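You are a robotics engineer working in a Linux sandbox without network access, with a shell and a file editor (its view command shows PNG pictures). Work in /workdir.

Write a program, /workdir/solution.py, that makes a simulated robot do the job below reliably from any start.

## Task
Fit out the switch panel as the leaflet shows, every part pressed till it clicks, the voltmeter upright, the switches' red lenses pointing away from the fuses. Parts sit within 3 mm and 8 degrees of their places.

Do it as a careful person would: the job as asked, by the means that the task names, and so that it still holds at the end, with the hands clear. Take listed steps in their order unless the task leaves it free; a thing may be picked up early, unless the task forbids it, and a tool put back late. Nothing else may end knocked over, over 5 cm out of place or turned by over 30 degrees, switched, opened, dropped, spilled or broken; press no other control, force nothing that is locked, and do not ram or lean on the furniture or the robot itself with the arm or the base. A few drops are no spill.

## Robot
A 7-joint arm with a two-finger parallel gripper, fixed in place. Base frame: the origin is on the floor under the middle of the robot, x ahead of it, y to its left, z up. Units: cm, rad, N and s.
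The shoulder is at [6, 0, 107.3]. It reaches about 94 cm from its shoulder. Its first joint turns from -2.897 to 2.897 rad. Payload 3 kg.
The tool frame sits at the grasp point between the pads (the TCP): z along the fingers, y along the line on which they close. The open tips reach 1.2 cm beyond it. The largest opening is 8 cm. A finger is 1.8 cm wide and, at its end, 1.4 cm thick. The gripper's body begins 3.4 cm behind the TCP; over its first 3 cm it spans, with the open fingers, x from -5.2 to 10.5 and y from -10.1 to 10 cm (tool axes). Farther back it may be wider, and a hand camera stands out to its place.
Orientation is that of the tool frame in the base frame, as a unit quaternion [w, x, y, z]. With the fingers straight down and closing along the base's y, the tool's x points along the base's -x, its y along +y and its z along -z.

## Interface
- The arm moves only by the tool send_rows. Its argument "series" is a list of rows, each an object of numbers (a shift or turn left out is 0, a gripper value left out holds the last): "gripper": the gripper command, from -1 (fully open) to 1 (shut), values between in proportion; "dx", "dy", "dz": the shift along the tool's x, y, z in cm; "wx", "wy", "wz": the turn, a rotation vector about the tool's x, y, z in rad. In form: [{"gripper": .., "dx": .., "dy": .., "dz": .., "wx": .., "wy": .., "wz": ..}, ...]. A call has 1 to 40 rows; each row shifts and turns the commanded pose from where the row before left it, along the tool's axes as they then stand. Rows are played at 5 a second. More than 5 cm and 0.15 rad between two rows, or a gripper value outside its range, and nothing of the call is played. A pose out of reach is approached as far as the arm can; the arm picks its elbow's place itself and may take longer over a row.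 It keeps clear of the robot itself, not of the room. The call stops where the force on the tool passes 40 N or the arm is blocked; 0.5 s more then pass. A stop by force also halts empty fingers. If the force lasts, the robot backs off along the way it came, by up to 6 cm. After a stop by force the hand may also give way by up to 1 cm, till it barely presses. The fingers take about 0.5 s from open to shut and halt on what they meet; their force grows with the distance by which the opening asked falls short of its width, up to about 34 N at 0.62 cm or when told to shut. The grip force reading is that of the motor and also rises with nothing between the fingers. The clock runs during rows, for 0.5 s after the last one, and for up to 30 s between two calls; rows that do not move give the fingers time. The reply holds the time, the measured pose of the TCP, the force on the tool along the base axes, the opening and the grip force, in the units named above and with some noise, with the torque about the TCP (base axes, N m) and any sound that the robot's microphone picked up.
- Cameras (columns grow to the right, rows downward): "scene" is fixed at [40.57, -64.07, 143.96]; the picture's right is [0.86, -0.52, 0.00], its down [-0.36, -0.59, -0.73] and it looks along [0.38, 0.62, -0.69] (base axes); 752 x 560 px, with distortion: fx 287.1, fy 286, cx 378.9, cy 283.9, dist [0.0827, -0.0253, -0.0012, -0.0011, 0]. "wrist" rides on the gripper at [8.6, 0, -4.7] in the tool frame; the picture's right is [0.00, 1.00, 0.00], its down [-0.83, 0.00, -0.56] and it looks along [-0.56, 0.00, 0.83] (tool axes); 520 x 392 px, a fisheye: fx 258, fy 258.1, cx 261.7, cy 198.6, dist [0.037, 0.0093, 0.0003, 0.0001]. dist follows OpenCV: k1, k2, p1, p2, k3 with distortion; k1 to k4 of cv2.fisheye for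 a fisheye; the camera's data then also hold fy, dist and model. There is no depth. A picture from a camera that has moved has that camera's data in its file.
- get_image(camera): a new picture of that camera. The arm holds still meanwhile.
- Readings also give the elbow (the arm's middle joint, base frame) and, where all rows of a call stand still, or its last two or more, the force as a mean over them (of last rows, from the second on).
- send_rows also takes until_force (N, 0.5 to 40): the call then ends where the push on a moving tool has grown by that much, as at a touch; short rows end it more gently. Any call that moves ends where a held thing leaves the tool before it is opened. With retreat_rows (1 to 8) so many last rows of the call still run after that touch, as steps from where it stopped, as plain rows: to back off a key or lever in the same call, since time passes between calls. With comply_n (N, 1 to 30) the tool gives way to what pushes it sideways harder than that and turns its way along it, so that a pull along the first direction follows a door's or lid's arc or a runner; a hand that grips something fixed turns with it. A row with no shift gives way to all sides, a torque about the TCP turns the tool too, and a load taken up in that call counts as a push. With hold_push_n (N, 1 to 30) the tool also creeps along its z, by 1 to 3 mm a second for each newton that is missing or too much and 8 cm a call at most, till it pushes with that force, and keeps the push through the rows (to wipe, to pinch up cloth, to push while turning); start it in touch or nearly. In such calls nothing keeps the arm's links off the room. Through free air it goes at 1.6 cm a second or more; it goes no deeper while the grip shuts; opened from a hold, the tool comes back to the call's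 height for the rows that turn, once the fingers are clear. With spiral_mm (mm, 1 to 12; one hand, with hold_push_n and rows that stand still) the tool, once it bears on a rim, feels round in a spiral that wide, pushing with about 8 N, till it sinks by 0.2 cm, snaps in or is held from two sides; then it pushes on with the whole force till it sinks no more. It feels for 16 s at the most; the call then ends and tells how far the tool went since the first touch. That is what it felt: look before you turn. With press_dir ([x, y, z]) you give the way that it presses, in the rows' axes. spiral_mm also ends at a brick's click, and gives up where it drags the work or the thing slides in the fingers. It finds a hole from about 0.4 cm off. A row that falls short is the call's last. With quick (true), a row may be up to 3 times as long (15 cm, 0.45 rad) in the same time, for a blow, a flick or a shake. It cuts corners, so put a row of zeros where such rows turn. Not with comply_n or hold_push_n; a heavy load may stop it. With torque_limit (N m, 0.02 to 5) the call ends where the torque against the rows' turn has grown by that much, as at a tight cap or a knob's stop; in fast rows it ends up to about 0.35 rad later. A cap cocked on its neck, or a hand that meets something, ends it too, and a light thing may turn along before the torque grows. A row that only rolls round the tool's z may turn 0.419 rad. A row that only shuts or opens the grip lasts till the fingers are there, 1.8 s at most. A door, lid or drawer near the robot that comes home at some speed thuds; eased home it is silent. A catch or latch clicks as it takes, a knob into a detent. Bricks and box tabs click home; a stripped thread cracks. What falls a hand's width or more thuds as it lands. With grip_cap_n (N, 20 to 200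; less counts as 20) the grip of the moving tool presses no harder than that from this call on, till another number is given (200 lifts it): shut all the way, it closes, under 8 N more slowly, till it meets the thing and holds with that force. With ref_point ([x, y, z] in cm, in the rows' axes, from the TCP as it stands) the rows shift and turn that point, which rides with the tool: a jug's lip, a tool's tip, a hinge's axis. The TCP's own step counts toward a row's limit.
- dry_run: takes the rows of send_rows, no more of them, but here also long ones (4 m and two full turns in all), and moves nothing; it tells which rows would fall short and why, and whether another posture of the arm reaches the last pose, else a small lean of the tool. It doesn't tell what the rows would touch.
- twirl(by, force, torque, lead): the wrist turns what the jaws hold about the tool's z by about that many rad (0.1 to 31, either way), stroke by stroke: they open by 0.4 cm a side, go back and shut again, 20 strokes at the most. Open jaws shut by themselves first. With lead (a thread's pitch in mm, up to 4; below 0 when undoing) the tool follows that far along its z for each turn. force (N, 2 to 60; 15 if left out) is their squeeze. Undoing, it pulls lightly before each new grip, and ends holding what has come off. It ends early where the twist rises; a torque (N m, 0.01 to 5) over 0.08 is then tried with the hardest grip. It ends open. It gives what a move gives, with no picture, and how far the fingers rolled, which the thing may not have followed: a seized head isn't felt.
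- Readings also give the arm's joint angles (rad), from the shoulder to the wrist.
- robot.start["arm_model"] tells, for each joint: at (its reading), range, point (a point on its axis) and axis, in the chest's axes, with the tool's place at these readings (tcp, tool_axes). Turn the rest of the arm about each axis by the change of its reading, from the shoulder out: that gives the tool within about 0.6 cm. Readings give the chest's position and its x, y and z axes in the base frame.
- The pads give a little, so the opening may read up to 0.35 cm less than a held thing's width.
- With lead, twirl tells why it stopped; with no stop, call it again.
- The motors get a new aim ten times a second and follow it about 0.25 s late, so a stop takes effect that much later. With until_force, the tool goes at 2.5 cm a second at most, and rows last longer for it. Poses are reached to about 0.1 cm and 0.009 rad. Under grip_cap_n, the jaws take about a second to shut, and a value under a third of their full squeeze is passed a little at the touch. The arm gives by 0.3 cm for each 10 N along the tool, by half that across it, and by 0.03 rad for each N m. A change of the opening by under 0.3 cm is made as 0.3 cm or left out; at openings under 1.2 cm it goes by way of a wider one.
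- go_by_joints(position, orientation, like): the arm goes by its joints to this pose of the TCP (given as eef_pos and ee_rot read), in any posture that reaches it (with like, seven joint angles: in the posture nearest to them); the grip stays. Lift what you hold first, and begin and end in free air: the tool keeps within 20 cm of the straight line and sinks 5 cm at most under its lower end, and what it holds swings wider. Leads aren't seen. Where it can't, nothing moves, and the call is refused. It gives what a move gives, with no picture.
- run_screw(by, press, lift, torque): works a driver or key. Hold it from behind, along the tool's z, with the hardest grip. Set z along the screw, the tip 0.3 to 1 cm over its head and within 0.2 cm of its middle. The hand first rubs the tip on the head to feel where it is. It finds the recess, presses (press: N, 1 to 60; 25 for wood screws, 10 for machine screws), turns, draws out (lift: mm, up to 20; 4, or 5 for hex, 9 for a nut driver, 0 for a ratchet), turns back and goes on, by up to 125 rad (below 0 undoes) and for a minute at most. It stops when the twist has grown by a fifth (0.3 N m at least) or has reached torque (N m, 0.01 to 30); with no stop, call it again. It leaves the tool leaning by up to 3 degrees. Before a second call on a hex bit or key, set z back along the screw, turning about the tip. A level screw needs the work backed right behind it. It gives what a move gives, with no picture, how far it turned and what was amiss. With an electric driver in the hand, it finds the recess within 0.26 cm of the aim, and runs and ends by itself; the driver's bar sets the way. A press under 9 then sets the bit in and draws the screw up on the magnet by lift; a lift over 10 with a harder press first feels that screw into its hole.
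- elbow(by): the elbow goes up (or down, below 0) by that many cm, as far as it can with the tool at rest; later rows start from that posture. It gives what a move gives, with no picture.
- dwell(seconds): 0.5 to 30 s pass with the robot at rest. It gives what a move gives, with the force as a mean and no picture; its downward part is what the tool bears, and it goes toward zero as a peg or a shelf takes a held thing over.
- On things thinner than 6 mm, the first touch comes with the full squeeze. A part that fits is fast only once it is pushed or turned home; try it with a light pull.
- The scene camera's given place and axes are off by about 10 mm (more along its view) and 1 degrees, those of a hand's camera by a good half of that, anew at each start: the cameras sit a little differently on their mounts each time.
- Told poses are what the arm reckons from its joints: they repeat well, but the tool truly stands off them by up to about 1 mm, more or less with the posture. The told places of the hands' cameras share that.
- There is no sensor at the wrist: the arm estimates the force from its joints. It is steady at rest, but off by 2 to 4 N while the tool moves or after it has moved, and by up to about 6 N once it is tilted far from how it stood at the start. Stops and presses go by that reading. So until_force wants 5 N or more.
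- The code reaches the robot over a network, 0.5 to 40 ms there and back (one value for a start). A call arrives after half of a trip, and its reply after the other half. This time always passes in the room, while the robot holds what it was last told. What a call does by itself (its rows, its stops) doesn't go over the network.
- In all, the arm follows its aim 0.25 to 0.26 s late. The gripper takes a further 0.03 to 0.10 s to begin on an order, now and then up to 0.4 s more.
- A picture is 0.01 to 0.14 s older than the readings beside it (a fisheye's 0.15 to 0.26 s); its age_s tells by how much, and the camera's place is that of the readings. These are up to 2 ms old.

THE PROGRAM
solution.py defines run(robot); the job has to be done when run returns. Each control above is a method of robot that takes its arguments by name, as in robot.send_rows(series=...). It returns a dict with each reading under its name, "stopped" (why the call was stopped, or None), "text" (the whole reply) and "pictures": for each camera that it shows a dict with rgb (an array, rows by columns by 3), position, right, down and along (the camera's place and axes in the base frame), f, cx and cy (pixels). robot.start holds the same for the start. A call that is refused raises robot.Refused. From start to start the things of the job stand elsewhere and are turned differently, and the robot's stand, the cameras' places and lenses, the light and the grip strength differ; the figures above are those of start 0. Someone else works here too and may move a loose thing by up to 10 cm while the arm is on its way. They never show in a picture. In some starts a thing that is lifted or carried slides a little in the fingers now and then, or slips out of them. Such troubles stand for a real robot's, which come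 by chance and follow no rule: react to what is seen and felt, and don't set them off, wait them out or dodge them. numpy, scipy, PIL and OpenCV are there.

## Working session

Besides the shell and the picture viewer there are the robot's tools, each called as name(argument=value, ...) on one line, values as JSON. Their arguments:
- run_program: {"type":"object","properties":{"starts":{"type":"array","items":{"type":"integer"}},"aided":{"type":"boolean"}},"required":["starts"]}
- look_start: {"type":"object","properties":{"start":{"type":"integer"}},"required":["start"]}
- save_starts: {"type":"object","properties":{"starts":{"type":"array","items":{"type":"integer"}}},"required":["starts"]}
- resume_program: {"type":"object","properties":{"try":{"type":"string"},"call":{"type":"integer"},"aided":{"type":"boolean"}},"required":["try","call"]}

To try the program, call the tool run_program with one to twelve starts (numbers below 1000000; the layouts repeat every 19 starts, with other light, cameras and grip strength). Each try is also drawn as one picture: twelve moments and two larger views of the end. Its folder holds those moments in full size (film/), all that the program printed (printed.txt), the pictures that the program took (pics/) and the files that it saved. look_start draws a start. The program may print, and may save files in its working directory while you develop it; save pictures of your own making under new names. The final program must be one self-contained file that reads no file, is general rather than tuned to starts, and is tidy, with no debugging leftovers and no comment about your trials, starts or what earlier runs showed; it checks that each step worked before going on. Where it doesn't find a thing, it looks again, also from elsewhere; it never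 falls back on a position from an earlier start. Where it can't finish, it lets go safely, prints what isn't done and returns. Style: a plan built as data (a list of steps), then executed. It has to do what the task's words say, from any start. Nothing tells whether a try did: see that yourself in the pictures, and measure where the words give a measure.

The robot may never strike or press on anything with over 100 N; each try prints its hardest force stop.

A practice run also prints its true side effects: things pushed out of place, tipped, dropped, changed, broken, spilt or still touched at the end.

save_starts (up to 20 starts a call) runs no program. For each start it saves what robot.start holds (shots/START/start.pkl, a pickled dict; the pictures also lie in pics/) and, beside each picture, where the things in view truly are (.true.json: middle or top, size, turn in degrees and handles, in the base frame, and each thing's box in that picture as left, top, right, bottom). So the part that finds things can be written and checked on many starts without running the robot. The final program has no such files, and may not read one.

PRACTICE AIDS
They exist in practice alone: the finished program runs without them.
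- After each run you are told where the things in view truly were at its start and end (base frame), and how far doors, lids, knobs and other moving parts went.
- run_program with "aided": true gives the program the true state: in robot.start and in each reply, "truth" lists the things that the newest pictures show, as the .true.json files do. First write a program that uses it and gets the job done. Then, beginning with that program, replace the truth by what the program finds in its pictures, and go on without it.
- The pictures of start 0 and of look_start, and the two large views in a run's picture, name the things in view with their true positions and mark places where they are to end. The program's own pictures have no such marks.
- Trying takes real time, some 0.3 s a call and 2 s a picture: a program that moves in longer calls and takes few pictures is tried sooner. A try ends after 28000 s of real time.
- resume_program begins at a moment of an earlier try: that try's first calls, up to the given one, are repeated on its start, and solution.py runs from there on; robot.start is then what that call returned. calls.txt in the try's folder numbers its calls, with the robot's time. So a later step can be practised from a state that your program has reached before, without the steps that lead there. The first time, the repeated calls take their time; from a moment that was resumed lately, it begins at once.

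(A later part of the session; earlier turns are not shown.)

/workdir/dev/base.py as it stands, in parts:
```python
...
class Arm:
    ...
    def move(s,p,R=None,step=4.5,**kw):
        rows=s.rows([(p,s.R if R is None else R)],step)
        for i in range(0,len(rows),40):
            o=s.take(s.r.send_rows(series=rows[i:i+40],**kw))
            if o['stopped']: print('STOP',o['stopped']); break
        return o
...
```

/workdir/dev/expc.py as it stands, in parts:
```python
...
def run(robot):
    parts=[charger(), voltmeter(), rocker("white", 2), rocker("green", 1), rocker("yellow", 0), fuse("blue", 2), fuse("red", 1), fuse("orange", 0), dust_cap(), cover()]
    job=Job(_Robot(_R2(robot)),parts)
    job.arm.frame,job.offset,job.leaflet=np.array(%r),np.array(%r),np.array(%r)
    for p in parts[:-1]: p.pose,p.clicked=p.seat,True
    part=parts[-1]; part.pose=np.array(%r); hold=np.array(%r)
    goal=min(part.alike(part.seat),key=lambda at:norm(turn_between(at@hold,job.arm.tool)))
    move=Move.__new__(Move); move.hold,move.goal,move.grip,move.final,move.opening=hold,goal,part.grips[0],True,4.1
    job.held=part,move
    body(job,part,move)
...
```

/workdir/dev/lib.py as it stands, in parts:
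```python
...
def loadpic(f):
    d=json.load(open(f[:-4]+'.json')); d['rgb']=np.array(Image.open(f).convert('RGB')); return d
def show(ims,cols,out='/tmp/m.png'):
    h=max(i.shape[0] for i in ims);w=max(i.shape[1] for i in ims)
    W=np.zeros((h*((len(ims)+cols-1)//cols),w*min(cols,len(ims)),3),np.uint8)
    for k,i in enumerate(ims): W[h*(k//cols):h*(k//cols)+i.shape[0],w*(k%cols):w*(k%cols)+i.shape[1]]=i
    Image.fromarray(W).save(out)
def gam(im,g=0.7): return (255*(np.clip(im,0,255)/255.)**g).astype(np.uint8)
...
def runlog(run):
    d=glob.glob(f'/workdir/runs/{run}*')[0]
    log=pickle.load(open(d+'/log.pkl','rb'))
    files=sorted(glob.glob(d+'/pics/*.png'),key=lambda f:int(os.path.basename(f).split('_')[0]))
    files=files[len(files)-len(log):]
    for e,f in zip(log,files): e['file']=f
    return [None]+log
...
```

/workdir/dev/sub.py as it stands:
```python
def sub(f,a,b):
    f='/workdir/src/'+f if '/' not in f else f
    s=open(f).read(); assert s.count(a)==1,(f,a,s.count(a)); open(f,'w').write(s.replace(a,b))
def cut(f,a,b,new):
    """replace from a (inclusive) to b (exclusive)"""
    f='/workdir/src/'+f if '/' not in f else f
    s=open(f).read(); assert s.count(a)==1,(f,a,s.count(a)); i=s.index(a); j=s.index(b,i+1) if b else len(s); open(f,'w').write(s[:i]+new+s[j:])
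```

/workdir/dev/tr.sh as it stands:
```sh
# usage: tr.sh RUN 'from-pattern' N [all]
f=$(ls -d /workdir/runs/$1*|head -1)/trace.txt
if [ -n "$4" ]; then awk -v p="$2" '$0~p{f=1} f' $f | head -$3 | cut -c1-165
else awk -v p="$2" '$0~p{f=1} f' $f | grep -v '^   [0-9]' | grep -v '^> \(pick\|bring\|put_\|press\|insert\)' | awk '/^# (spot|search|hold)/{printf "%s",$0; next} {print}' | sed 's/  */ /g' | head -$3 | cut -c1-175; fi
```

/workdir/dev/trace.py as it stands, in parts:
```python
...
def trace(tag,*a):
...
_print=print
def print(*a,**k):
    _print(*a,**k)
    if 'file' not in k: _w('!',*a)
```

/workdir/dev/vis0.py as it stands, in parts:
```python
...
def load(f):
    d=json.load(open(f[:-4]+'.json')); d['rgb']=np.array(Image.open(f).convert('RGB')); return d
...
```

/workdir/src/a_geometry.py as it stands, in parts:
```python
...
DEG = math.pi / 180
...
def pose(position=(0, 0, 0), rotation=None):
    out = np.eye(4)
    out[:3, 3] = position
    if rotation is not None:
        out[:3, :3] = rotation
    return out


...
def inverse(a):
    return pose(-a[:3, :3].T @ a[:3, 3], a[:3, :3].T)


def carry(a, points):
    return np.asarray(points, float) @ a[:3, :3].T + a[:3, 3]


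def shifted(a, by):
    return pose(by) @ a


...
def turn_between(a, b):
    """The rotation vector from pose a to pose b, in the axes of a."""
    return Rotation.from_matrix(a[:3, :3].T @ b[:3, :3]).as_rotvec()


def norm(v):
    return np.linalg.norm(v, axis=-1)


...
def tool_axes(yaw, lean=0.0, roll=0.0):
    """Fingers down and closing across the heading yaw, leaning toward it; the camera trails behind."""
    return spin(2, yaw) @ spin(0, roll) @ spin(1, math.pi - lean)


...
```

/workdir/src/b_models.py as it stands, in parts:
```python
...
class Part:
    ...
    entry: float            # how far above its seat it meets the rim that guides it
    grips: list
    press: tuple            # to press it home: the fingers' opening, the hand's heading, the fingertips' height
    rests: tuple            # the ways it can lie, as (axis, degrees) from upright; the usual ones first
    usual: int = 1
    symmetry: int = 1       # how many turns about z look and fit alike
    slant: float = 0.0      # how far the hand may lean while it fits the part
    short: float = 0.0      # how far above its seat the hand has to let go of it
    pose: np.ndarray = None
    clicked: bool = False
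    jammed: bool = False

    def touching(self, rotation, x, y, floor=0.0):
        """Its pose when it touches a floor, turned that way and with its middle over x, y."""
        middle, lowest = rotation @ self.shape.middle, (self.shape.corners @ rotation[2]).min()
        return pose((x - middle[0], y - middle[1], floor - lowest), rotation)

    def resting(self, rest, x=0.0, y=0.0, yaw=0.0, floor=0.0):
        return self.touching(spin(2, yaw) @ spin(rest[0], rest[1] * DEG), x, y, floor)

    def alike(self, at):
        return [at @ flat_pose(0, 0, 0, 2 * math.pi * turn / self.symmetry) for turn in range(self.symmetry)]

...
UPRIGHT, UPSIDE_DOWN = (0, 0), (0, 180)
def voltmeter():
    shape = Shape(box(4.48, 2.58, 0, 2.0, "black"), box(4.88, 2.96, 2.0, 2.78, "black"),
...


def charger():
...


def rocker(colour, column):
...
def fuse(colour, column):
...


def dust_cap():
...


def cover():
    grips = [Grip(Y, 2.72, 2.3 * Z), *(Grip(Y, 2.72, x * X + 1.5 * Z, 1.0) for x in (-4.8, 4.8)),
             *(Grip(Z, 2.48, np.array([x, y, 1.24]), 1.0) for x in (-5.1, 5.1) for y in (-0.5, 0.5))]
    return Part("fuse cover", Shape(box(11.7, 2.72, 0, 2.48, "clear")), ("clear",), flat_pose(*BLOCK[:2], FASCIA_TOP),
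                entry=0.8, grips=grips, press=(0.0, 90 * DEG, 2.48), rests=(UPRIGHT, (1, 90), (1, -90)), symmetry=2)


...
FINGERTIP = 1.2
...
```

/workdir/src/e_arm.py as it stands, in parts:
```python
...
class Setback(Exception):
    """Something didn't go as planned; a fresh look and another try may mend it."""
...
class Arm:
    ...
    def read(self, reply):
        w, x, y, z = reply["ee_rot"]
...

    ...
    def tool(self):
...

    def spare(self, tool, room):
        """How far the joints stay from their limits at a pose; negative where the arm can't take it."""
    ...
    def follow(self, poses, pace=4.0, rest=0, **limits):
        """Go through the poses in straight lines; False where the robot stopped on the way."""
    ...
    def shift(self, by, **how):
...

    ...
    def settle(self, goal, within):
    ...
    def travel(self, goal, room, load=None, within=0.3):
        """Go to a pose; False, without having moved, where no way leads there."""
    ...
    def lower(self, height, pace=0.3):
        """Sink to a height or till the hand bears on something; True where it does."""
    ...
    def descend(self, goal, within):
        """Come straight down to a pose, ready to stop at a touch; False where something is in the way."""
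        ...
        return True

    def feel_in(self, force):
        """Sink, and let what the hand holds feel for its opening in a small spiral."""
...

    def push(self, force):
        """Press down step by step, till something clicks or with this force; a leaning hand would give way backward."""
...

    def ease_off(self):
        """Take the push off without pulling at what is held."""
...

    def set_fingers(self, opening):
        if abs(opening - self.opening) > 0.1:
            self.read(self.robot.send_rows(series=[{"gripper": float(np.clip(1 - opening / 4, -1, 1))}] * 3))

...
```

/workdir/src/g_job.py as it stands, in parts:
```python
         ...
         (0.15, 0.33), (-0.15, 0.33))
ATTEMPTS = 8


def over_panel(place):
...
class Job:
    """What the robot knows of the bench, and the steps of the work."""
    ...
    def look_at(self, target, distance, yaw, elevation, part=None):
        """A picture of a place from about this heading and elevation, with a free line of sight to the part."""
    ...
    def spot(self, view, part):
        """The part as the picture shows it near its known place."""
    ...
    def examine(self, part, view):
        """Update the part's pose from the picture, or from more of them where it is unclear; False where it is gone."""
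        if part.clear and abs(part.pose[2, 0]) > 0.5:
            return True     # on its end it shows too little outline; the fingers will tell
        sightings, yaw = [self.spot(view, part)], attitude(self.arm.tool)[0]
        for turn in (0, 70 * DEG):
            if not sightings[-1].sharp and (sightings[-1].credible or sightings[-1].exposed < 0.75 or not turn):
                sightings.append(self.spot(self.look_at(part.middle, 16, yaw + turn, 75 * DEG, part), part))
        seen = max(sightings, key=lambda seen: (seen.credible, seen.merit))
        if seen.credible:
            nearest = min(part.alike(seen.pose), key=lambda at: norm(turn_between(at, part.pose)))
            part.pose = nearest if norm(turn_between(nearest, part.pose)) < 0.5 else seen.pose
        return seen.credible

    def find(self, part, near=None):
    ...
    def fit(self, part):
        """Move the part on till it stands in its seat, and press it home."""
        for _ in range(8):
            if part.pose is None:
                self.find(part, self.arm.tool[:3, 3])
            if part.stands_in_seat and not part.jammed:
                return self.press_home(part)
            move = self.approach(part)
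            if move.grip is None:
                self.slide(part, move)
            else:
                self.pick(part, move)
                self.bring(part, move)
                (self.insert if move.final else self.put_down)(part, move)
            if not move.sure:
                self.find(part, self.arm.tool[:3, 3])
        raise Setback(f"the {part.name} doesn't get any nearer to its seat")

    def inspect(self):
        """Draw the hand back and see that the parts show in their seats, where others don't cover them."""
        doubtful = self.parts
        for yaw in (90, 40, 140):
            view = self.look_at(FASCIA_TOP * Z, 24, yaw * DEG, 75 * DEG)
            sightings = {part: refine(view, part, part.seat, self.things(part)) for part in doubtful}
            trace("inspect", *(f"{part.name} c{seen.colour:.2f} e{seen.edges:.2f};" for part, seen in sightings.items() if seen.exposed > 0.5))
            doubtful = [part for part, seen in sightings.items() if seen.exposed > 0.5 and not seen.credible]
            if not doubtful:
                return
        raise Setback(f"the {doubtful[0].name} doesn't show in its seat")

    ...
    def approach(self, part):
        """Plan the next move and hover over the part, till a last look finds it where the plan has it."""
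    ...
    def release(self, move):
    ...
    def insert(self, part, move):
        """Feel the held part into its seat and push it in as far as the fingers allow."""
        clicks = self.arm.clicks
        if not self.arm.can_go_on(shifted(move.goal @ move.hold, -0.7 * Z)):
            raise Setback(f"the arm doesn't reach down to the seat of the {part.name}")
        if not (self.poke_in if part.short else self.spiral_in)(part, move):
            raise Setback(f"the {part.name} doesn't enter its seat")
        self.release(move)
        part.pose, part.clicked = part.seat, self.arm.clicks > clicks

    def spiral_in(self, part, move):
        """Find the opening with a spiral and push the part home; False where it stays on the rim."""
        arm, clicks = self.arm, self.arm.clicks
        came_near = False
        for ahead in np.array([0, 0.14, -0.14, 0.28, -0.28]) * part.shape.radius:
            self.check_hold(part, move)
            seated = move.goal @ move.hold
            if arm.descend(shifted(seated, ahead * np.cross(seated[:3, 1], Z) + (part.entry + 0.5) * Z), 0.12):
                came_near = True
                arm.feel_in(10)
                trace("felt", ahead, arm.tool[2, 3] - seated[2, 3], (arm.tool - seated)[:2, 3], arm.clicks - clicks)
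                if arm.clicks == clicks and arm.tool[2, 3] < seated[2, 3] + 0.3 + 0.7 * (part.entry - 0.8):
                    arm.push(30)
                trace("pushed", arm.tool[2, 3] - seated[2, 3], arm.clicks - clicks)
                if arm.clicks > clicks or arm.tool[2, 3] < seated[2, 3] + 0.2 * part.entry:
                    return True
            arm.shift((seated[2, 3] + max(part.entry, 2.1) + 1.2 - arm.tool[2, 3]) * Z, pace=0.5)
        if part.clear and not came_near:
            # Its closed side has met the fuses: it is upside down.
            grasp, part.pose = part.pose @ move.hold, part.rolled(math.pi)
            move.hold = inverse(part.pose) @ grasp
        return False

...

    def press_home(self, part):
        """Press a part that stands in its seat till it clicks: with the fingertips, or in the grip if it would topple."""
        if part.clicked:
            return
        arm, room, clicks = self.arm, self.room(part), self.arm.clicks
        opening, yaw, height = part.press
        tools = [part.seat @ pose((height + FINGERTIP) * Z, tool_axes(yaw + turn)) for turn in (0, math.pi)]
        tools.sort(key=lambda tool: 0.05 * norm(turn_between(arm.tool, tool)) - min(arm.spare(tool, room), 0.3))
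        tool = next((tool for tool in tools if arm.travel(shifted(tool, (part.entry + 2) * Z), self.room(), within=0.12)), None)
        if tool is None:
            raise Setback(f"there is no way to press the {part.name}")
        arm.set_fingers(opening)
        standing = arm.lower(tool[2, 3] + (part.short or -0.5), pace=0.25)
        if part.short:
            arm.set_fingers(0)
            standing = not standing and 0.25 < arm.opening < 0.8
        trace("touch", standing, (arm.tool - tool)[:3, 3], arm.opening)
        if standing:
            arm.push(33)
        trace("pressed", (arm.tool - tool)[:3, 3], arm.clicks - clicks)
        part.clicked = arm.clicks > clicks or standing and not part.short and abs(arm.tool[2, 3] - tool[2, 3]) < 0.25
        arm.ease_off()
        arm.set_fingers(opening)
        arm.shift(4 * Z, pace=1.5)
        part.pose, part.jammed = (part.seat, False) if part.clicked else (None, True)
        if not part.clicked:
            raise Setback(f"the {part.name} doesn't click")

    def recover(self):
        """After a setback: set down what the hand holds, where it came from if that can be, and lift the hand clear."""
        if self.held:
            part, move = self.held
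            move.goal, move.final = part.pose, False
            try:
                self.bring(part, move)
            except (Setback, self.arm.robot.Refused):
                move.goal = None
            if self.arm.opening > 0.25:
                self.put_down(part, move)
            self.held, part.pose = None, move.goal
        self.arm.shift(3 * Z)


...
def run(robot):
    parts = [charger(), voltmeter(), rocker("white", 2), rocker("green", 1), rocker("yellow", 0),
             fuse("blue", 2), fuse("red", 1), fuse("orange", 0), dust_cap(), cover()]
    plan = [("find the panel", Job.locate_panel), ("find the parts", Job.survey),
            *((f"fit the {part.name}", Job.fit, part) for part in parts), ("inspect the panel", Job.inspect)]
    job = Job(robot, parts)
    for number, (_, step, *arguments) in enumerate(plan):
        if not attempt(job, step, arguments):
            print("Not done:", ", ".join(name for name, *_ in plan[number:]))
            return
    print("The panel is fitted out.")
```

```bash
cd /workdir; cat > /tmp/b1.py <<'E'

def say(job,part,move,tag):
    arm=job.arm; seated=move.goal@move.hold; st=arm.stopped; r=arm.robot.get_image(camera='wrist')
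    t=[t for t in r['truth'] if 'cover' in t['name']]
    s=''
    if t: t=t[0]; s=f"true {carry(inverse(arm.frame),t['centre'])-carry(part.seat,part.shape.middle)} tilt {t['tilt']}"
    _print(tag,(arm.tool-seated)[:3,3],arm.force.round(1),s,arm.clicks,(st or '')[17:40])
def body(job,part,move):
    arm=job.arm; seated=move.goal@move.hold
    for dx,dy in [(0,0),(0.45,0),(-0.25,0),(0.7,0),(0.23,0.2),(0,-0.2),(0.55,0.2),(-0.1,0.2),(0.8,0),(-0.35,0)]:
        if not arm.descend(shifted(seated,(dx,dy,1.3)),0.06): _print('blocked',dx,dy)
        else:
            arm.feel_in(7); say(job,part,move,f'{dx} {dy} felt')
            for to in (0.5,-0.5):
                if arm.tool[2,3]-seated[2,3]>0.22 and not arm.clicks:
                    arm.shift((seated[0,3]+dx+to-arm.tool[0,3])*X,pace=0.1,hold_push_n=4,until_force=6,press_dir=(-arm.tool[2,:3]).tolist()); say(job,part,move,f'     slide {to}')
        if arm.clicks: break
        arm.ease_off(); arm.settle(shifted(arm.tool,(seated[2,3]+3.3-arm.tool[2,3])*Z),0.3)
E
python dev/expc.py 055_start20007 573 /tmp/b1.py
```

```text
(no output)
```

resume_program(try="055_start20007", call=573, aided=true)

```text
start 20007: the program ran to its end; ended at 914 s after 111 calls; force stops 0; side effects: fuse cover is still touched; picture: runs/057_start20007/film.png
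truly, at the start (base frame, cm): battery voltmeter middle [59.3, 11.9, 75.4], turned 42.0 degrees; round charger middle [82.1, -19.3, 75.7], turned 61.0 degrees; yellow rocker switch middle [55.4, -27.6, 75.2], turned 167.0 degrees; green rocker switch middle [73.7, -24.6, 75.2], turned -94.0 degrees; white rocker switch middle [73.5, -35.3, 75.2], turned -147.0 degrees; orange blade fuse middle [86.4, -27.3, 74.3], turned -141.0 degrees; red blade fuse middle [68.2, 16.6, 74.3], turned 170.0 degrees; blue blade fuse middle [68.2, -25.1, 74.3], turned 25.0 degrees; clear fuse cover middle [57.2, -14.4, 75.2], turned -46.0 degrees; black dust cap middle [84.1, -9.1, 75.0], turned 6.0 degrees; swivel spout middle [58.7, 27.5, 79.3], turned -90.0 degrees; switch panel fascia middle [72.0, -8.0, 78.2], turned -90.0 degrees
truly, at the end (base frame, cm): battery voltmeter middle [74.7, -1.6, 77.7], turned -90.0 degrees; yellow rocker switch middle [74.4, -7.2, 77.9], turned -90.0 degrees; green rocker switch middle [74.4, -11.2, 77.9], turned -90.0 degrees; white rocker switch middle [74.4, -15.2, 77.9], turned -90.0 degrees; orange blade fuse middle [68.6, -7.2, 79.4], turned -90.0 degrees; red blade fuse middle [68.6, -11.1, 79.4], turned -89.0 degrees; blue blade fuse middle [68.6, -15.1, 79.4], turned -90.0 degrees; clear fuse cover middle [68.6, -11.0, 82.6], turned -90.0 degrees; black dust cap middle [69.5, -1.6, 79.4], turned 10.0 degrees; switch panel fascia middle [72.0, -8.0, 78.2], turned -90.0 degrees; leaflet middle [101.5, -12.9, 87.3], turned -92.0 degrees; walnut wedge middle [70.7, -47.5, 75.1], turned 0.0 degrees; walnut wedge middle [79.7, -47.5, 75.1], turned 0.0 degrees; swivel spout middle [58.7, 27.5, 79.3], turned -90.0 degrees; black divider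 middle [75.0, -53.5, 77.6], turned 0.0 degrees
25 0 felt [-0.27 -0.03  0.33] [-0.2 -3.   3.6] true [-0.44 -0.09  0.46] tilt 4 0  it sank and bears agai
     slide 0.5 [-0.26 -0.02  0.33] [ 0.2 -1.6  1.2] true [-0.44 -0.09  0.46] tilt 4 0  the force on the tool 
     slide -0.5 [-0.62  0.01  0.31] [ 1.5 -2.1  3.6] true [-0.84 -0.09  0.46] tilt 4 0 
0.7 0 felt [ 0.84 -0.09  0.27] [-0.4 -2.8  0. ] true [ 0.56 -0.09  0.46] tilt 4 0  it sank and bears agai
     slide 0.5 [ 0.91 -0.03  0.25] [-0.7 -2.4 -0.1] true [ 0.66 -0.09  0.46] tilt 4 0  the force on the tool 
     slide -0.5 [0.67 0.   0.27] [-1.8 -3.   2. ] true [0.36 0.01 0.46] tilt 4 0  the force on the tool 
0.23 0.2 felt [ 0.19 -0.08  0.36] [-0.7 -2.1  1.5] true [-0.04 -0.09  0.16] tilt 0 0  it sank and bears agai
     slide 0.5 [ 0.27 -0.01  0.35] [-1.1 -2.7  1.3] true [ 0.06 -0.09  0.16] tilt 0 0  the force on the tool 
     slide -0.5 [0.15 0.   0.36] [-0.5 -2.8  1.3] true [-0.04 -0.09  0.16] tilt 0 0  the force on the tool 
0 -0.2 felt [ 0.32 -0.16  0.35] [-1.  -2.8  0.6] true [ 0.06 -0.19  0.16] tilt 0 0  it sank and bears agai
     slide 0.5 [ 0.32 -0.16  0.35] [-1.4 -3.5  0.5] true [ 0.06 -0.19  0.16] tilt 0 0  the force on the tool 
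     slide -0.5 [ 0.16 -0.14  0.34] [-0.9 -3.1 -0.5] true [-0.04 -0.19  0.16] tilt 0 0  the force on the tool 
0.55 0.2 felt [ 0.96 -0.13  0.56] [ 1.  -2.2  1.4] true [ 0.66 -0.19  0.46] tilt 4 0  it sank and bears agai
     slide 0.5 [ 0.97 -0.13  0.56] [-0.8 -1.5  2.4] true [ 0.66 -0.19  0.46] tilt 4 0 
     slide -0.5 [ 0.84 -0.12  0.57] [ 0.1 -1.4  0.3] true [ 0.56 -0.19  0.46] tilt 4 0  the force on the tool 
-0.1 0.2 felt [ 0.13 -0.09  0.33] [ 3.8 -2.8  2.1] true [-0.14 -0.19  0.16] tilt 0 0  it sank and bears agai
     slide 0.5 [ 0.21 -0.08  0.29] [ 0.8 -3.2  3.7] true [-0.04 -0.09  0.16] tilt 0 0 
     slide -0.5 [ 0.12 -0.11  0.31] [ 3.3 -2.7  0.9] true [-0.14 -0.19  0.16] tilt 0 0  the force on the tool 
0.8 0 felt [ 0.84 -0.17  0.55] [ 1.4 -3.   1.8] true [ 0.56 -0.19  0.46] tilt 4 0  it sank and bears agai
     slide 0.5 [ 1.13 -0.16  0.57] [-2.8 -5.4  4.1] true [ 0.76 -0.19  0.46] tilt 4 0 
     slide -0.5 [ 0.75 -0.16  0.57] [-0.2 -4.4  1. ] true [ 0.46 -0.19  0.46] tilt 4 0  the force on the tool 
-0.35 0 felt [ 0.17 -0.01  0.54] [-0.5 -2.7  0.4] true [-0.04 -0.09  0.36] tilt 3 0  it sank and bears agai
     slide 0.5 [0.13 0.01 0.51] [ 1.  -3.7  2.2] true [-0.04  0.01  0.36] tilt 3 0 
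     slide -0.5 [ 0.03 -0.02  0.52] [ 0.8 -2.1  0.8] true [-0.14 -0.09  0.36] tilt 3 0  the force on the tool
```

```bash
cd /workdir; head -9 runs/057*/printed.txt; sed -i 's/hold_push_n=4,until_force=6,/hold_push_n=4,until_force=12,/; s/if arm.tool\[2,3\]-seated\[2,3\]>0.22 and not arm.clicks:/if TILT[0]>1 and not arm.clicks:/; s/^    if t: t=t\[0\];/    if t: t=t[0]; TILT[0]=t["tilt"];/; s/^def say/TILT=[0]\ndef say/' /tmp/b1.py; python dev/expc.py 055_start20007 573 /tmp/b1.py
```

```text
0 0 felt [ 0.13 -0.07  0.1 ] [ 3.5 -3.8 -0.6] true [-0.14 -0.09  0.16] tilt 0 0  it sank and bears agai
0.45 0 felt [ 0.26 -0.12  0.22] [ 1.2 -2.1 -0.8] true [-0.04 -0.19  0.36] tilt 2 0  it sank and bears agai
     slide 0.5 [ 0.37 -0.07  0.21] [ 1.  -2.4  0.5] true [ 0.06 -0.09  0.26] tilt 2 0  the force on the tool 
-0.25 0 felt [-0.27 -0.03  0.33] [-0.2 -3.   3.6] true [-0.44 -0.09  0.46] tilt 4 0  it sank and bears agai
     slide 0.5 [-0.26 -0.02  0.33] [ 0.2 -1.6  1.2] true [-0.44 -0.09  0.46] tilt 4 0  the force on the tool 
     slide -0.5 [-0.62  0.01  0.31] [ 1.5 -2.1  3.6] true [-0.84 -0.09  0.46] tilt 4 0 
0.7 0 felt [ 0.84 -0.09  0.27] [-0.4 -2.8  0. ] true [ 0.56 -0.09  0.46] tilt 4 0  it sank and bears agai
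     slide 0.5 [ 0.91 -0.03  0.25] [-0.7 -2.4 -0.1] true [ 0.66 -0.09  0.46] tilt 4 0  the force on the tool 
     slide -0.5 [0.67 0.   0.27] [-1.8 -3.   2. ] true [0.36 0.01 0.46] tilt 4 0  the force on the tool 
```

resume_program(try="055_start20007", call=573, aided=true)

```text
start 20007: the program ran to its end; ended at 936 s after 85 calls; force stops 0; side effects: fuse cover is still touched; picture: runs/058_start20007/film.png
truly, at the start (base frame, cm): battery voltmeter middle [59.3, 11.9, 75.4], turned 42.0 degrees; round charger middle [82.1, -19.3, 75.7], turned 61.0 degrees; yellow rocker switch middle [55.4, -27.6, 75.2], turned 167.0 degrees; green rocker switch middle [73.7, -24.6, 75.2], turned -94.0 degrees; white rocker switch middle [73.5, -35.3, 75.2], turned -147.0 degrees; orange blade fuse middle [86.4, -27.3, 74.3], turned -141.0 degrees; red blade fuse middle [68.2, 16.6, 74.3], turned 170.0 degrees; blue blade fuse middle [68.2, -25.1, 74.3], turned 25.0 degrees; clear fuse cover middle [57.2, -14.4, 75.2], turned -46.0 degrees; black dust cap middle [84.1, -9.1, 75.0], turned 6.0 degrees; swivel spout middle [58.7, 27.5, 79.3], turned -90.0 degrees; switch panel fascia middle [72.0, -8.0, 78.2], turned -90.0 degrees
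truly, at the end (base frame, cm): battery voltmeter middle [74.6, -1.6, 77.7], turned -90.0 degrees; yellow rocker switch middle [74.3, -7.2, 77.9], turned -90.0 degrees; green rocker switch middle [74.3, -11.2, 77.9], turned -90.0 degrees; white rocker switch middle [74.3, -15.2, 77.9], turned -90.0 degrees; orange blade fuse middle [68.5, -7.2, 79.4], turned -90.0 degrees; red blade fuse middle [68.5, -11.1, 79.4], turned -89.0 degrees; blue blade fuse middle [68.5, -15.1, 79.4], turned -90.0 degrees; clear fuse cover middle [68.6, -10.3, 83.1], turned -91.0 degrees; black dust cap middle [69.4, -1.6, 79.4], turned 10.0 degrees; switch panel fascia middle [71.9, -8.0, 78.2], turned -90.0 degrees; leaflet middle [101.5, -12.9, 87.3], turned -92.0 degrees; walnut wedge middle [70.7, -47.5, 75.1], turned 0.0 degrees; swivel spout middle [58.7, 27.5, 79.3], turned -90.0 degrees; walnut wedge middle [79.7, -47.5, 75.1], turned 0.0 degrees; black divider middle [75.0, -53.5, 77.6], turned 0.0 degrees; red inlet valve middle [61.0, 33.0, 76.0], turned -90.0 degrees
0 0 felt [ 0.16 -0.05 -0.02] [ 0.6 -7.2  7.3] true [-0.04 -0.09  0.16] tilt 0 0 
0.45 0 felt [ 0.12 -0.03 -0.05] [ 0.6 -3.   3.4] true [-0.14 -0.09  0.16] tilt 0 0  it sank and bears agai
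-0.25 0 felt [ 0.11 -0.02 -0.01] [-0.9 -3.   2.2] true [-0.14 -0.09  0.16] tilt 1 0  it sank and bears agai
0.7 0 felt [0.86 0.04 0.14] [-0.9 -3.1  1.6] true [0.66 0.01 0.46] tilt 4 0  it sank and bears agai
     slide 0.5 [1.07 0.03 0.13] [-3.8 -5.   4.1] true [0.86 0.01 0.46] tilt 4 0 
     slide -0.5 [0.35 0.04 0.13] [ 0.1 -4.4  3.6] true [0.06 0.01 0.46] tilt 4 0 
0.23 0.2 felt [ 0.21  0.03 -0.08] [-1.  -4.9  0.6] true [-0.04  0.01  0.16] tilt 1 0  it sank and bears agai
0 -0.2 felt [ 0.24 -0.03 -0.15] [ 0.7 -2.5  2.4] true [ 0.06 -0.09  0.16] tilt 0 0  it sank and bears agai
0.55 0.2 felt [ 1.   -0.01  0.04] [ 0.7 -3.  -1.2] true [ 0.76 -0.09  0.46] tilt 4 0  it sank and bears agai
     slide 0.5 [1.02 0.03 0.04] [-0.4 -6.7  3.4] true [0.76 0.01 0.46] tilt 4 0 
     slide -0.5 [ 0.28  0.02 -0.02] [ 3.8 -5.2  4.1] true [0.06 0.01 0.36] tilt 3 0 
-0.1 0.2 felt [ 0.12 -0.07 -0.25] [ 0.  -3.4 -0.2] true [-0.14 -0.09  0.16] tilt 0 0  it sank and bears agai
0.8 0 felt [ 0.63 -0.08  0.03] [-2.6 -1.1  6.1] true [ 0.36 -0.09  0.46] tilt 4 0 
     slide 0.5 [ 0.77 -0.05  0.03] [-10.6   0.3   3.6] true [ 0.46 -0.09  0.46] tilt 4 0 
     slide -0.5 [ 0.82 -0.05  0.03] [-2.9  0.4  3.7] true [ 0.56 -0.09  0.46] tilt 4 0 
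-0.35 0 felt [-0.39 -0.1   0.03] [-0.9 -2.7  1.9] true [-0.54 -0.19  0.46] tilt 4 0  it sank and bears agai
     slide 0.5 [ 0.1  -0.09  0.04] [-1.1 -2.7  3.3] true [-0.04 -0.09  0.46] tilt 4 0 
     slide -0.5 [-0.66 -0.11  0.03] [ 2.7 -3.6  2.7] true [-0.84 -0.09  0.46] tilt 4 0
```

```bash
cd /workdir; cp -r src dev/src_v2; python - <<'E'
exec(open('dev/sub.py').read())
f='src/g_job.py'
sub(f,'''ATTEMPTS = 8
''','''SPIRAL_STARTS = (0, 0.4, -0.4, 0.8, -0.8)
ATTEMPTS = 8
''')
sub(f,'''        for turn in (0, 70 * DEG):
            if not sightings[-1].sharp and (sightings[-1].credible or sightings[-1].exposed < 0.75 or not turn):
                sightings.append(self.spot(self.look_at(part.middle, 16, yaw + turn, 75 * DEG, part), part))
        seen = max(sightings, key=lambda seen: (seen.credible, seen.merit))
        if seen.credible:
            nearest = min(part.alike(seen.pose), key=lambda at: norm(turn_between(at, part.pose)))
            part.pose = nearest if norm(turn_between(nearest, part.pose)) < 0.5 else seen.pose
        return seen.credible
''','''        for turn in (0, 90 * DEG):
            last = sightings[-1]
            if part.clear or not last.sharp and (last.credible or last.exposed < 0.75 or not turn):
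                sightings.append(self.spot(self.look_at(part.middle, 16, yaw + turn, 75 * DEG, part), part))
        sightings = sorted((seen for seen in sightings if seen.credible), key=lambda seen: -seen.merit)
        if part.clear:
            # One picture may take the top of a clear end for its foot, so the sighting amid the others counts.
            middles = np.array([carry(seen.pose, part.shape.middle) for seen in sightings])
            sightings.sort(key=lambda seen: norm(middles - carry(seen.pose, part.shape.middle)).sum().round(3))
        if sightings:
            seen = sightings[0].pose
            nearest = min(part.alike(seen), key=lambda at: norm(turn_between(at, part.pose)))
            part.pose = nearest if norm(turn_between(nearest, part.pose)) < 0.5 else seen
        return bool(sightings)
''')
sub(f,'''            if part.stands_in_seat and not part.jammed:
                return self.press_home(part)
            move = self.approach(part)
''','''            if part.stands_in_seat and not part.jammed:
                return self.press_home(part)
            if part.missed and not over_panel(part.middle):
                self.secure(part.covers)
                part.missed = False
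            move = self.approach(part)
''')
sub(f,'''    def inspect(self):
''','''    def secure(self, parts):
        """Feel that parts which may have been knocked still stand in their seats; press them, or else fit them anew."""
        for part in parts:
            if part.clicked and not self.press(part):
                part.pose, part.clicked = None, False
        for part in parts:
            self.fit(part)

    def inspect(self):
''')
sub(f,'''        if not (self.poke_in if part.short else self.spiral_in)(part, move):
            raise Setback(f"the {part.name} doesn't enter its seat")
        self.release(move)
''','''        part.missed = True
        if not (self.poke_in if part.short else self.spiral_in)(part, move):
            raise Setback(f"the {part.name} doesn't enter its seat")
        self.release(move)
''')
sub(f,'''        for ahead in np.array([0, 0.14, -0.14, 0.28, -0.28]) * part.shape.radius:
''','''        for ahead in SPIRAL_STARTS[:3 if part.covers else None]:
''')
sub(f,'''arm.tool[2, 3] < seated[2, 3] + 0.3 + 0.7 * (part.entry - 0.8):''','''arm.tool[2, 3] < seated[2, 3] + max(0.6 * part.entry, 0.75):''')
sub(f,'''            arm.shift((seated[2, 3] + max(part.entry, 2.1) + 1.2 - arm.tool[2, 3]) * Z, pace=0.5)
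''','''            arm.rise(seated[2, 3] + max(part.entry, 2.1) + 1.2)
''')
s=open(f).read()
a=s.index('    def press_home(self, part):'); b=s.index('    def recover(self):')
s=s[:a]+'''    def press_home(self, part):
        """Press a part that stands in its seat till it clicks, or proves to be down at its full depth already."""
        if not part.clicked:
            clicks, down = self.arm.clicks, self.press(part)
            part.clicked = self.arm.clicks > clicks or down and not part.short
        part.pose, part.jammed = (part.seat, False) if part.clicked else (None, True)
        if not part.clicked:
            raise Setback(f"the {part.name} doesn't click")

    def press(self, part):
        """Press a part with the fingertips, or in the grip if it would topple; False where it is missing or stays high."""
        arm, room = self.arm, self.room(part)
        opening, yaw, height = part.press
        tools = [part.seat @ pose((height + FINGERTIP) * Z, tool_axes(yaw + turn)) for turn in (0, math.pi)]
        tools.sort(key=lambda tool: 0.05 * norm(turn_between(arm.tool, tool)) - min(arm.spare(tool, room), 0.3))
        tool = next((tool for tool in tools if arm.travel(shifted(tool, (part.entry + 2) * Z), self.room(), within=0.12)), None)
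        if tool is None:
            raise Setback(f"there is no way to press the {part.name}")
        arm.set_fingers(opening)
        standing = arm.lower(tool[2, 3] + (part.short or -0.5), pace=0.25)
        if part.short:
            arm.set_fingers(0)
            standing = not standing and 0.25 < arm.opening < 0.8
        trace("touch", standing, (arm.tool - tool)[:3, 3], arm.opening)
        if standing:
            arm.push(33)
        trace("pressed", (arm.tool - tool)[:3, 3], arm.clicks)
        down = standing and (part.short > 0 or abs(arm.tool[2, 3] - tool[2, 3]) < 0.25)
        arm.ease_off()
        arm.set_fingers(opening)
        arm.shift(4 * Z, pace=1.5)
        return down

'''+s[b:]
open(f,'w').write(s)
sub(f,'''    parts = [charger(), voltmeter(), rocker("white", 2), rocker("green", 1), rocker("yellow", 0),
             fuse("blue", 2), fuse("red", 1), fuse("orange", 0), dust_cap(), cover()]
''','''    switches = [rocker("white", 2), rocker("green", 1), rocker("yellow", 0)]
    fuses = [fuse("blue", 2), fuse("red", 1), fuse("orange", 0)]
    parts = [charger(), voltmeter(), *switches, *fuses, dust_cap(), cover(fuses)]
''')
f='src/b_models.py'
sub(f,'''    pose: np.ndarray = None
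    clicked: bool = False
    jammed: bool = False
''','''    covers: tuple = ()      # the parts that it may knock on its way in
    pose: np.ndarray = None
    clicked: bool = False
    jammed: bool = False
    missed: bool = False    # whether it has been pushed at its seat in vain
''')
sub(f,'def cover():','def cover(fuses):')
sub(f,'''rests=(UPRIGHT, (1, 90), (1, -90)), symmetry=2)''','''rests=(UPRIGHT, (1, 90), (1, -90)), symmetry=2,
                covers=tuple(fuses))''')
f='src/e_arm.py'
sub(f,'''    def set_fingers(self, opening):
''','''    def rise(self, height):
        """Take the push off and go straight up to a height."""
        self.ease_off()
        goal = shifted(self.tool, (height - self.tool[2, 3]) * Z)
        self.follow([goal], pace=0.5)
        self.settle(goal, 0.3)

    def set_fingers(self, opening):
''')
E
sed -i 's/cover()\]/cover([])]/' dev/lib.py dev/expc.py; grep -h -B1 '^# pressed' runs/04[0-9]*/trace.txt runs/05[125]*/trace.txt | grep pressed | python -c "
import sys,re,collections
r=collections.defaultdict(list)
for l in sys.stdin:
    a=l.replace('[',' ').replace(']',' ').split(); r[a[-1]].append(float(a[4]))
for k,v in r.items(): print(k,sorted(v))
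" | cut -c1-1500
```

```text
1 [-0.31, -0.25, -0.12, -0.11, 0.05, 0.07, 0.08, 0.1, 0.13, 0.13, 0.14, 0.14, 0.14, 0.16, 0.16, 0.17, 0.18, 0.19, 0.2, 0.2, 0.21, 0.21, 0.22, 0.24, 0.25, 0.26, 0.27, 0.27, 0.37, 0.4]
0 [-0.13, -0.1, -0.1, 0.3, 0.37, 0.49, 0.5]
```

```bash
cd /workdir; python - <<'E'
exec(open('dev/sub.py').read())
sub('src/b_models.py','''    missed: bool = False    # whether it has been pushed at its seat in vain
''','''    tried: bool = False     # whether it has been at its seat since the parts that it covers were last felt
''')
s=open('src/g_job.py').read().replace('part.missed','part.tried'); open('src/g_job.py','w').write(s)
E
python dev/resume.py 055_start20007 'fuse cover'; cat >> solution.py <<'E'

_ex=Job.examine; _errs=[1.0,-1.0,0.55]
def _examine(s,part,view):
    r=_ex(s,part,view)
    if part.clear and r and _errs: part.pose=part.pose@pose(_errs.pop(0)*X)
    return r
_pick=Job.pick
def _pk(s,part,move):
    if part.clear and _errs: e=_errs.pop(0); part.pose=part.pose@pose(e*X); print('error',e)
    return _pick(s,part,move)
Job.pick=_pk
E

```

```text
055_start20007 555
```

resume_program(try="055_start20007", call=555, aided=true)

```text
start 20007: the program ran to its end; ended at 1054 s after 226 calls; force stops 0; side effects: none; picture: runs/059_start20007/film.png
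truly, at the start (base frame, cm): battery voltmeter middle [59.3, 11.9, 75.4], turned 42.0 degrees; round charger middle [82.1, -19.3, 75.7], turned 61.0 degrees; yellow rocker switch middle [55.4, -27.6, 75.2], turned 167.0 degrees; green rocker switch middle [73.7, -24.6, 75.2], turned -94.0 degrees; white rocker switch middle [73.5, -35.3, 75.2], turned -147.0 degrees; orange blade fuse middle [86.4, -27.3, 74.3], turned -141.0 degrees; red blade fuse middle [68.2, 16.6, 74.3], turned 170.0 degrees; blue blade fuse middle [68.2, -25.1, 74.3], turned 25.0 degrees; clear fuse cover middle [57.2, -14.4, 75.2], turned -46.0 degrees; black dust cap middle [84.1, -9.1, 75.0], turned 6.0 degrees; swivel spout middle [58.7, 27.5, 79.3], turned -90.0 degrees; switch panel fascia middle [72.0, -8.0, 78.2], turned -90.0 degrees
truly, at the end (base frame, cm): battery voltmeter middle [74.7, -1.6, 77.7], turned -90.0 degrees; yellow rocker switch middle [74.4, -7.2, 77.9], turned -90.0 degrees; green rocker switch middle [74.4, -11.2, 77.9], turned -90.0 degrees; white rocker switch middle [74.4, -15.2, 77.9], turned -90.0 degrees; orange blade fuse middle [68.6, -7.3, 79.4], turned -90.0 degrees; red blade fuse middle [68.6, -11.2, 79.4], turned -93.0 degrees; blue blade fuse middle [68.6, -15.3, 79.6], turned -92.0 degrees; clear fuse cover middle [68.6, -11.2, 79.6], turned 90.0 degrees; black dust cap middle [69.5, -1.6, 79.4], turned 10.0 degrees; switch panel fascia middle [72.0, -8.0, 78.2], turned -90.0 degrees; leaflet middle [101.5, -12.9, 87.3], turned -92.0 degrees; swivel spout middle [58.7, 27.5, 79.3], turned -90.0 degrees; walnut wedge middle [70.7, -47.5, 75.1], turned 0.0 degrees; walnut wedge middle [79.7, -47.5, 75.1], turned 0.0 degrees
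error 1.0
Setback: the fuse cover doesn't enter its seat.
error -1.0
Setback: the fuse cover slipped out.
error 0.55
The panel is fitted out.
unfitted [] calls 224 cpu 26
```

```bash
cd /workdir; sh dev/tr.sh 059 '> approach fuse cover' 400 all | cut -c1-128 | awk '/^# (felt|pushed|touch|pressed)|^!|pop|snap|click|^> (find|secure)|true-est/{print}' | head -70
```

```text
      [sup 1.1 col 1.06 edge 0.91 exp 1.00] [  6.6  -14.61   1.24] yaw 44.0 true-est [-0.23 -0.27 -0.04] tyaw 44 tilt 0
      [sup 1.2 col 1.19 edge 1.04 exp 1.00] [  6.33 -14.81   1.24] yaw 44.8 true-est [ 0.04 -0.07 -0.04] tyaw 44 tilt 0
      [sup 0.9 col 0.94 edge 0.79 exp 1.00] [  6.33 -14.74   1.24] yaw 44.0 true-est [ 0.04 -0.14 -0.04] tyaw 44 tilt 0
! error 1.0
      [ 3.22 -3.38  8.81] yaw 0.2 true-est [-1.06 -0.01  0.09] tyaw 1 tilt 0 
      [ 3.09 -3.38  8.76] yaw 0.2 true-est [-0.93 -0.01  0.14] tyaw 1 tilt 0 0.44 [ 0.08 -0.    0.05 -2.43]
      [ 3.23 -3.39  8.78] yaw -0.2 true-est [-1.06 -0.    0.02] tyaw 0 tilt 2 
      [ 3.19 -3.39  8.68] yaw -0.2 true-est [-1.03 -0.    0.12] tyaw 0 tilt 2 0.39 [ 0.02 -0.    0.1  -0.5 ]
# felt 0.40 0.29 [ 0.61 -0.03] 0
# pushed 0.28 0
      [ 3.81 -3.37  8.86] yaw 2.1 true-est [-1.05 -0.02  0.14] tyaw 1 tilt 5 
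      [ 3.72 -3.37  8.9 ] yaw 2.1 true-est [-0.96 -0.01  0.1 ] tyaw 1 tilt 5 0.44 [ 0.17 -0.   -0.05  4.68]
# felt -0.40 0.93 [-0.76  0.06] 0
# pushed 0.93 0
! Setback: the fuse cover doesn't enter its seat.
# touch True [-0.05 -0.    0.5 ] 0.49
# pressed [-0.01  0.16  0.14] 0
# touch True [-0.02 -0.01  0.42] 0.49
# pressed [0.01 0.17 0.16] 0
# touch True [-0.05  0.05  0.44] 0.49
# pressed [0.03 0.2  0.09] 0
      [sup 1.1 col 1.11 edge 0.96 exp 1.00] [  6.43 -14.53   1.24] yaw 44.0 true-est [-0.16 -0.25 -0.04] tyaw 44 tilt 0
      [sup 1.2 col 1.21 edge 1.06 exp 1.00] [  6.3  -14.66   1.24] yaw 44.0 true-est [-0.03 -0.12 -0.04] tyaw 44 tilt 0
      [sup 1.0 col 0.97 edge 0.82 exp 1.00] [  6.23 -14.6    1.24] yaw 43.2 true-est [ 0.04 -0.18 -0.04] tyaw 44 tilt 0
! error -1.0
! Setback: the fuse cover slipped out.
> find fuse cover
      [ 3.57 -4.78  5.54] yaw 135.1 true-est [ 0.6  -0.41  0.66] tyaw -47 tilt 21
      [sup 14.1 col 0.31 edge 0.58 exp 1.00] [ 4.14 -5.04  6.16] yaw 132.6 true-est [ 0.03 -0.14  0.04] tyaw -47 tilt 21
      [sup 24.1 col 0.53 edge 0.55 exp 1.00] [ 4.18 -5.05  6.16] yaw 132.7 true-est [-0.02 -0.14  0.04] tyaw -47 tilt 21
      [sup 17.0 col 0.40 edge 0.66 exp 1.00] [ 4.15 -5.02  6.16] yaw 132.4 true-est [ 0.01 -0.17  0.04] tyaw -47 tilt 21
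      [sup 13.8 col 0.33 edge 0.60 exp 0.95] [ 2.91 -5.14  4.32] yaw 139.7 true-est [ 1.26 -0.04  1.88] tyaw -47 tilt 21
! error 0.55
      [sup 0.7 col 0.70 edge 0.55 exp 1.00] [ 25.65 -15.08   1.24] yaw 4.0 true-est [-0.58 -0.29 -0.04] tyaw 184 tilt 0
      [sup 0.9 col 0.95 edge 0.80 exp 1.00] [ 25.05 -15.28   1.24] yaw 4.0 true-est [ 0.02 -0.09 -0.04] tyaw 184 tilt 0
      [sup 0.9 col 0.92 edge 0.77 exp 1.00] [ 24.99 -15.28   1.24] yaw 4.7 true-est [ 0.08 -0.09 -0.04] tyaw 184 tilt 0
      [ 3.17 -3.35  8.78] yaw 0.2 true-est [-0.01 -0.04  0.02] tyaw 180 tilt 1 
      [ 3.24 -3.35  8.73] yaw 0.2 true-est [-0.07 -0.04  0.07] tyaw 180 tilt 1 0.63 [-0.09 -0.    0.05 -1.3 ]
# felt 0 0.14 [-0.01 -0.13] 0
   215 t1043 r3 [ 3.19 -3.46  6.52] F[-1.2 -8.5 18.2] w2.72 snap 
# pushed -0.04 1
! The panel is fitted out.
! unfitted [] calls 224 cpu 26
```

```bash
cd /workdir; python - <<'E'
exec(open('dev/lib.py').read())
log=pickle.load(open(glob.glob('runs/059*')[0]+'/log.pkl','rb'))
for e in log:
    out=[]
    for c in ('orange','red blade','blue','fascia'):
        t=[t for t in e['truth'] if c in t['name']]
        out.append(f"{t[0]['centre']} {t[0]['yaw']:.0f} t{t[0]['tilt']}" if t else '-')
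    print(e['call'],' | '.join(out))
E
sh dev/tr.sh 059 "doesn't enter" 45 all | cut -c1-110 | tail -32
```

```text
5 [68.6, -7.2, 79.4] -90 t1 | [68.6, -11.2, 79.4] -90 t0 | [68.6, -15.2, 79.4] -90 t0 | [72.0, -8.0, 78.2] -90 t0
9 [68.6, -7.2, 79.4] -90 t1 | [68.6, -11.2, 79.4] -90 t0 | [68.6, -15.2, 79.4] -90 t0 | [72.0, -8.0, 78.2] -90 t0
13 [68.6, -7.2, 79.4] -90 t1 | [68.6, -11.2, 79.4] -90 t0 | [68.6, -15.2, 79.4] -90 t0 | [72.0, -8.0, 78.2] -90 t0
27 [68.6, -7.2, 79.4] -90 t1 | [68.6, -11.2, 79.4] -90 t0 | [68.6, -15.2, 79.4] -90 t0 | [72.0, -8.0, 78.2] -90 t0
32 [68.6, -7.2, 79.4] -90 t0 | [68.6, -11.2, 79.4] -90 t0 | [68.6, -15.2, 79.4] -89 t3 | [72.0, -8.0, 78.2] -90 t0
47 [68.5, -7.2, 79.4] -90 t0 | [68.5, -11.1, 79.4] -89 t0 | [68.5, -15.1, 79.5] -90 t4 | [71.9, -8.0, 78.2] -90 t0
122 [68.7, -7.3, 79.4] -90 t2 | [68.6, -11.2, 79.4] -90 t0 | [68.6, -15.2, 79.4] -90 t0 | [72.0, -8.0, 78.2] -90 t0
126 [68.7, -7.3, 79.4] -90 t2 | [68.6, -11.2, 79.4] -90 t0 | [68.6, -15.2, 79.4] -90 t0 | [72.0, -8.0, 78.2] -90 t0
130 [68.7, -7.3, 79.4] -90 t2 | [68.6, -11.2, 79.4] -90 t0 | [68.6, -15.2, 79.4] -90 t0 | [72.0, -8.0, 78.2] -90 t0
148 [68.7, -7.3, 79.4] -90 t0 | [68.6, -11.2, 79.4] -93 t2 | [68.7, -15.2, 79.6] -92 t3 | [72.0, -8.0, 78.2] -90 t0
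152 [68.7, -7.3, 79.4] -90 t0 | [68.6, -11.2, 79.4] -93 t2 | [68.7, -15.2, 79.6] -92 t3 | [72.0, -8.0, 78.2] -90 t0
156 [68.7, -7.3, 79.4] -90 t0 | [68.6, -11.2, 79.4] -93 t2 | [68.7, -15.2, 79.6] -92 t3 | [72.0, -8.0, 78.2] -90 t0
160 [68.7, -7.3, 79.4] -90 t0 | [68.6, -11.2, 79.4] -93 t2 | [68.7, -15.2, 79.6] -92 t3 | [72.0, -8.0, 78.2] -90 t0
164 [68.7, -7.3, 79.4] -90 t0 | [68.6, -11.2, 79.4] -93 t2 | [68.7, -15.2, 79.6] -92 t3 | [72.0, -8.0, 78.2] -90 t0
168 [68.7, -7.3, 79.4] -90 t0 | [68.6, -11.2, 79.4] -93 t2 | [68.7, -15.2, 79.6] -92 t3 | [72.0, -8.0, 78.2] -90 t0
189 [68.6, -7.3, 79.4] -90 t0 | [68.6, -11.2, 79.4] -93 t2 | [68.6, -15.2, 79.6] -93 t3 | [72.0, -8.0, 78.2] -90 t0
193 [68.6, -7.3, 79.4] -90 t0 | [68.6, -11.2, 79.4] -93 t2 | [68.6, -15.2, 79.6] -93 t3 | [72.0, -8.0, 78.2] -90 t0
197 [68.6, -7.3, 79.4] -90 t0 | [68.6, -11.2, 79.4] -93 t2 | [68.6, -15.2, 79.6] -93 t3 | [72.0, -8.0, 78.2] -90 t0
210 [68.6, -7.3, 79.4] -90 t0 | [68.6, -11.2, 79.4] -93 t2 | [68.6, -15.2, 79.6] -93 t3 | [72.0, -8.0, 78.2] -90 t0
224 [68.6, -7.3, 79.4] -90 t0 | [68.6, -11.2, 79.4] -93 t1 | [68.6, -15.3, 79.6] -92 t2 | [72.0, -8.0, 78.2] -90 t0
   63 t850 r1 [  7.01 -14.07   9.93] F[ 0.6 -3.2  1.1] w3.61  
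   65 t852 r7 [ 7.21 -3.3   9.37] F[ 0.2 -2.7  0.6] w3.61  
   66 t854 r3 [ 7.21 -3.33  9.34] F[ 0.3 -3.   0.3] w2.21  
   67 t856 r10 [ 7.15 -3.4   7.12] F[-0.3 -4.   0.9] w2.21  
   68 t858 r3 [ 7.15 -3.4   7.12] F[-0.2 -4.   1.1] w0.49  
# touch True [-0.05 -0.    0.5 ] 0.49
   69 t859 r3 [ 7.15 -3.4   7.11] F[-0.6 -6.7  6.8] w0.49  
   70 t860 r3 [ 7.15 -3.36  7.08] F[-1.1 -7.8 11.8] w0.49  
   71 t861 r3 [ 7.18 -3.27  7.06] F[-0.4 -9.  17.7] w0.47  
   72 t862 r3 [ 7.2  -3.28  6.94] F[ -1.  -11.5  21.2] w0.48  
   73 t863 r3 [ 7.21 -3.26  6.87] F[ -1.4 -13.7  25.8] w0.48  
   74 t864 r3 [ 7.19 -3.26  6.77] F[ -2.6 -14.8  30.7] w0.50  
   75 t865 r3 [ 7.19 -3.25  6.77] F[ -2.9 -16.   32.6] w0.50  
   76 t866 r3 [ 7.19 -3.24  6.76] F[ -3.7 -16.7  34.7] w0.50  
# pressed [-0.01  0.16  0.14] 0
   77 t868 r5 [ 7.2  -3.27  6.78] F[-0.9 -7.6 12.7] w0.50  
   78 t869 r3 [ 7.2 -3.3  6.8] F[-0.1 -4.9  6.4] w0.49  
   79 t870 r3 [ 7.2  -3.31  6.82] F[ 0.2 -3.9  4.6] w0.49  
   80 t872 r3 [ 7.16 -3.39  6.65] F[-1.  -3.5  0.2] w2.18  
   81 t873 r3 [ 7.14 -3.38 10.6 ] F[-0.2 -3.7 -0.7] w2.18  
   83 t874 r2 [ 3.18 -3.38  9.37] F[ 1.6 -3.7 -0.3] w2.18  
   84 t876 r10 [ 3.19 -3.41  7.04] F[ 0.9 -3.5 -1.5] w2.18  
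   85 t878 r3 [ 3.18 -3.41  7.04] F[ 0.6 -3.3 -1.5] w0.49  
# touch True [-0.02 -0.01  0.42] 0.49
   86 t879 r3 [ 3.18 -3.41  7.04] F[-1.2 -4.7  4.2] w0.49  
   87 t880 r3 [ 3.19 -3.37  7.01] F[-1.7 -7.2 10.3] w0.49  
   88 t881 r3 [ 3.18 -3.31  7.01] F[-2.  -8.4 15.5] w0.49  
   89 t882 r3 [ 3.19 -3.32  6.93] F[-1.3 -9.7 19.1] w0.49  
   90 t883 r3 [ 3.19 -3.32  6.88] F[ -2.3 -12.1  25. ] w0.49  
   91 t884 r3 [ 3.2  -3.26  6.8 ] F[ -2.3 -14.1  28.7] w0.49  
   92 t885 r3 [ 3.21 -3.24  6.79] F[ -2.6 -15.2  31. ] w0.50  
   93 t886 r3 [ 3.21 -3.23  6.78] F[ -2.8 -16.1  33.2] w0.50  
```

```bash
cd /workdir; sh dev/tr.sh 059 "error -1" 22 all | cut -c1-170; python - <<'E'
exec(open('dev/lib.py').read())
L=runlog('059')
show([gam(loadpic(e['file'])['rgb']) for e in L[1:] if e['call'] in (130,148,156,224)],2)
E
```

```text
! error -1.0
> pick fuse cover
   136 t938 r1 [  5.58 -15.35   6.82] F[ 1.5 -3.1  1.9] w4.08  
   137 t940 r6 [  5.54 -15.34   4.03] F[ 0.  -1.8  1.3] w4.08  
   138 t942 r4 [  5.53 -15.32   2.29] F[-0.6 -1.4  2. ] w4.08  
   139 t943 r3 [  5.53 -15.32   2.28] F[-0.6 -1.7  2. ] w2.72  
> bring fuse cover
   141 t945 r9 [ 3.18 -3.77 10.03] F[ -0.6 -14.4   2.4] w2.74  
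   142 t946 r1 [ 3.12 -3.11  9.88] F[-0.7 -2.7  1.1] w0.00  stopped in row 1: the held thing left the tool; the commanded pose is 
! Setback: the fuse cover slipped out.
> recover
> bring fuse cover
   143 t946 r1 [ 3.09 -3.07 12.81] F[-0.6 -3.7  0.6] w0.00  
> find fuse cover
   145 t953 r26 [-0.81  1.61 18.77] F[ 2.4 -5.3 -1.6] w0.00  
   146 t954 r3 [-0.81  1.61 18.77] F[ 2.3 -5.3 -1.4] w7.96  
   147 t955 r2 [-0.81  1.61 18.78] F[ 2.4 -5.3 -1.3] w7.96  
   148 picture 10
# search fuse cover 
      [ 3.57 -4.78  5.54] yaw 135.1 true-est [ 0.6  -0.41  0.66] tyaw -47 tilt 21
   150 t961 r9 [ 3.6  -3.79 13.92] F[ 0.9 -5.  -0.6] w7.96  
   151 t962 r2 [ 3.6  -3.8  13.93] F[ 1.3 -4.6 -0.4] w7.96  
```

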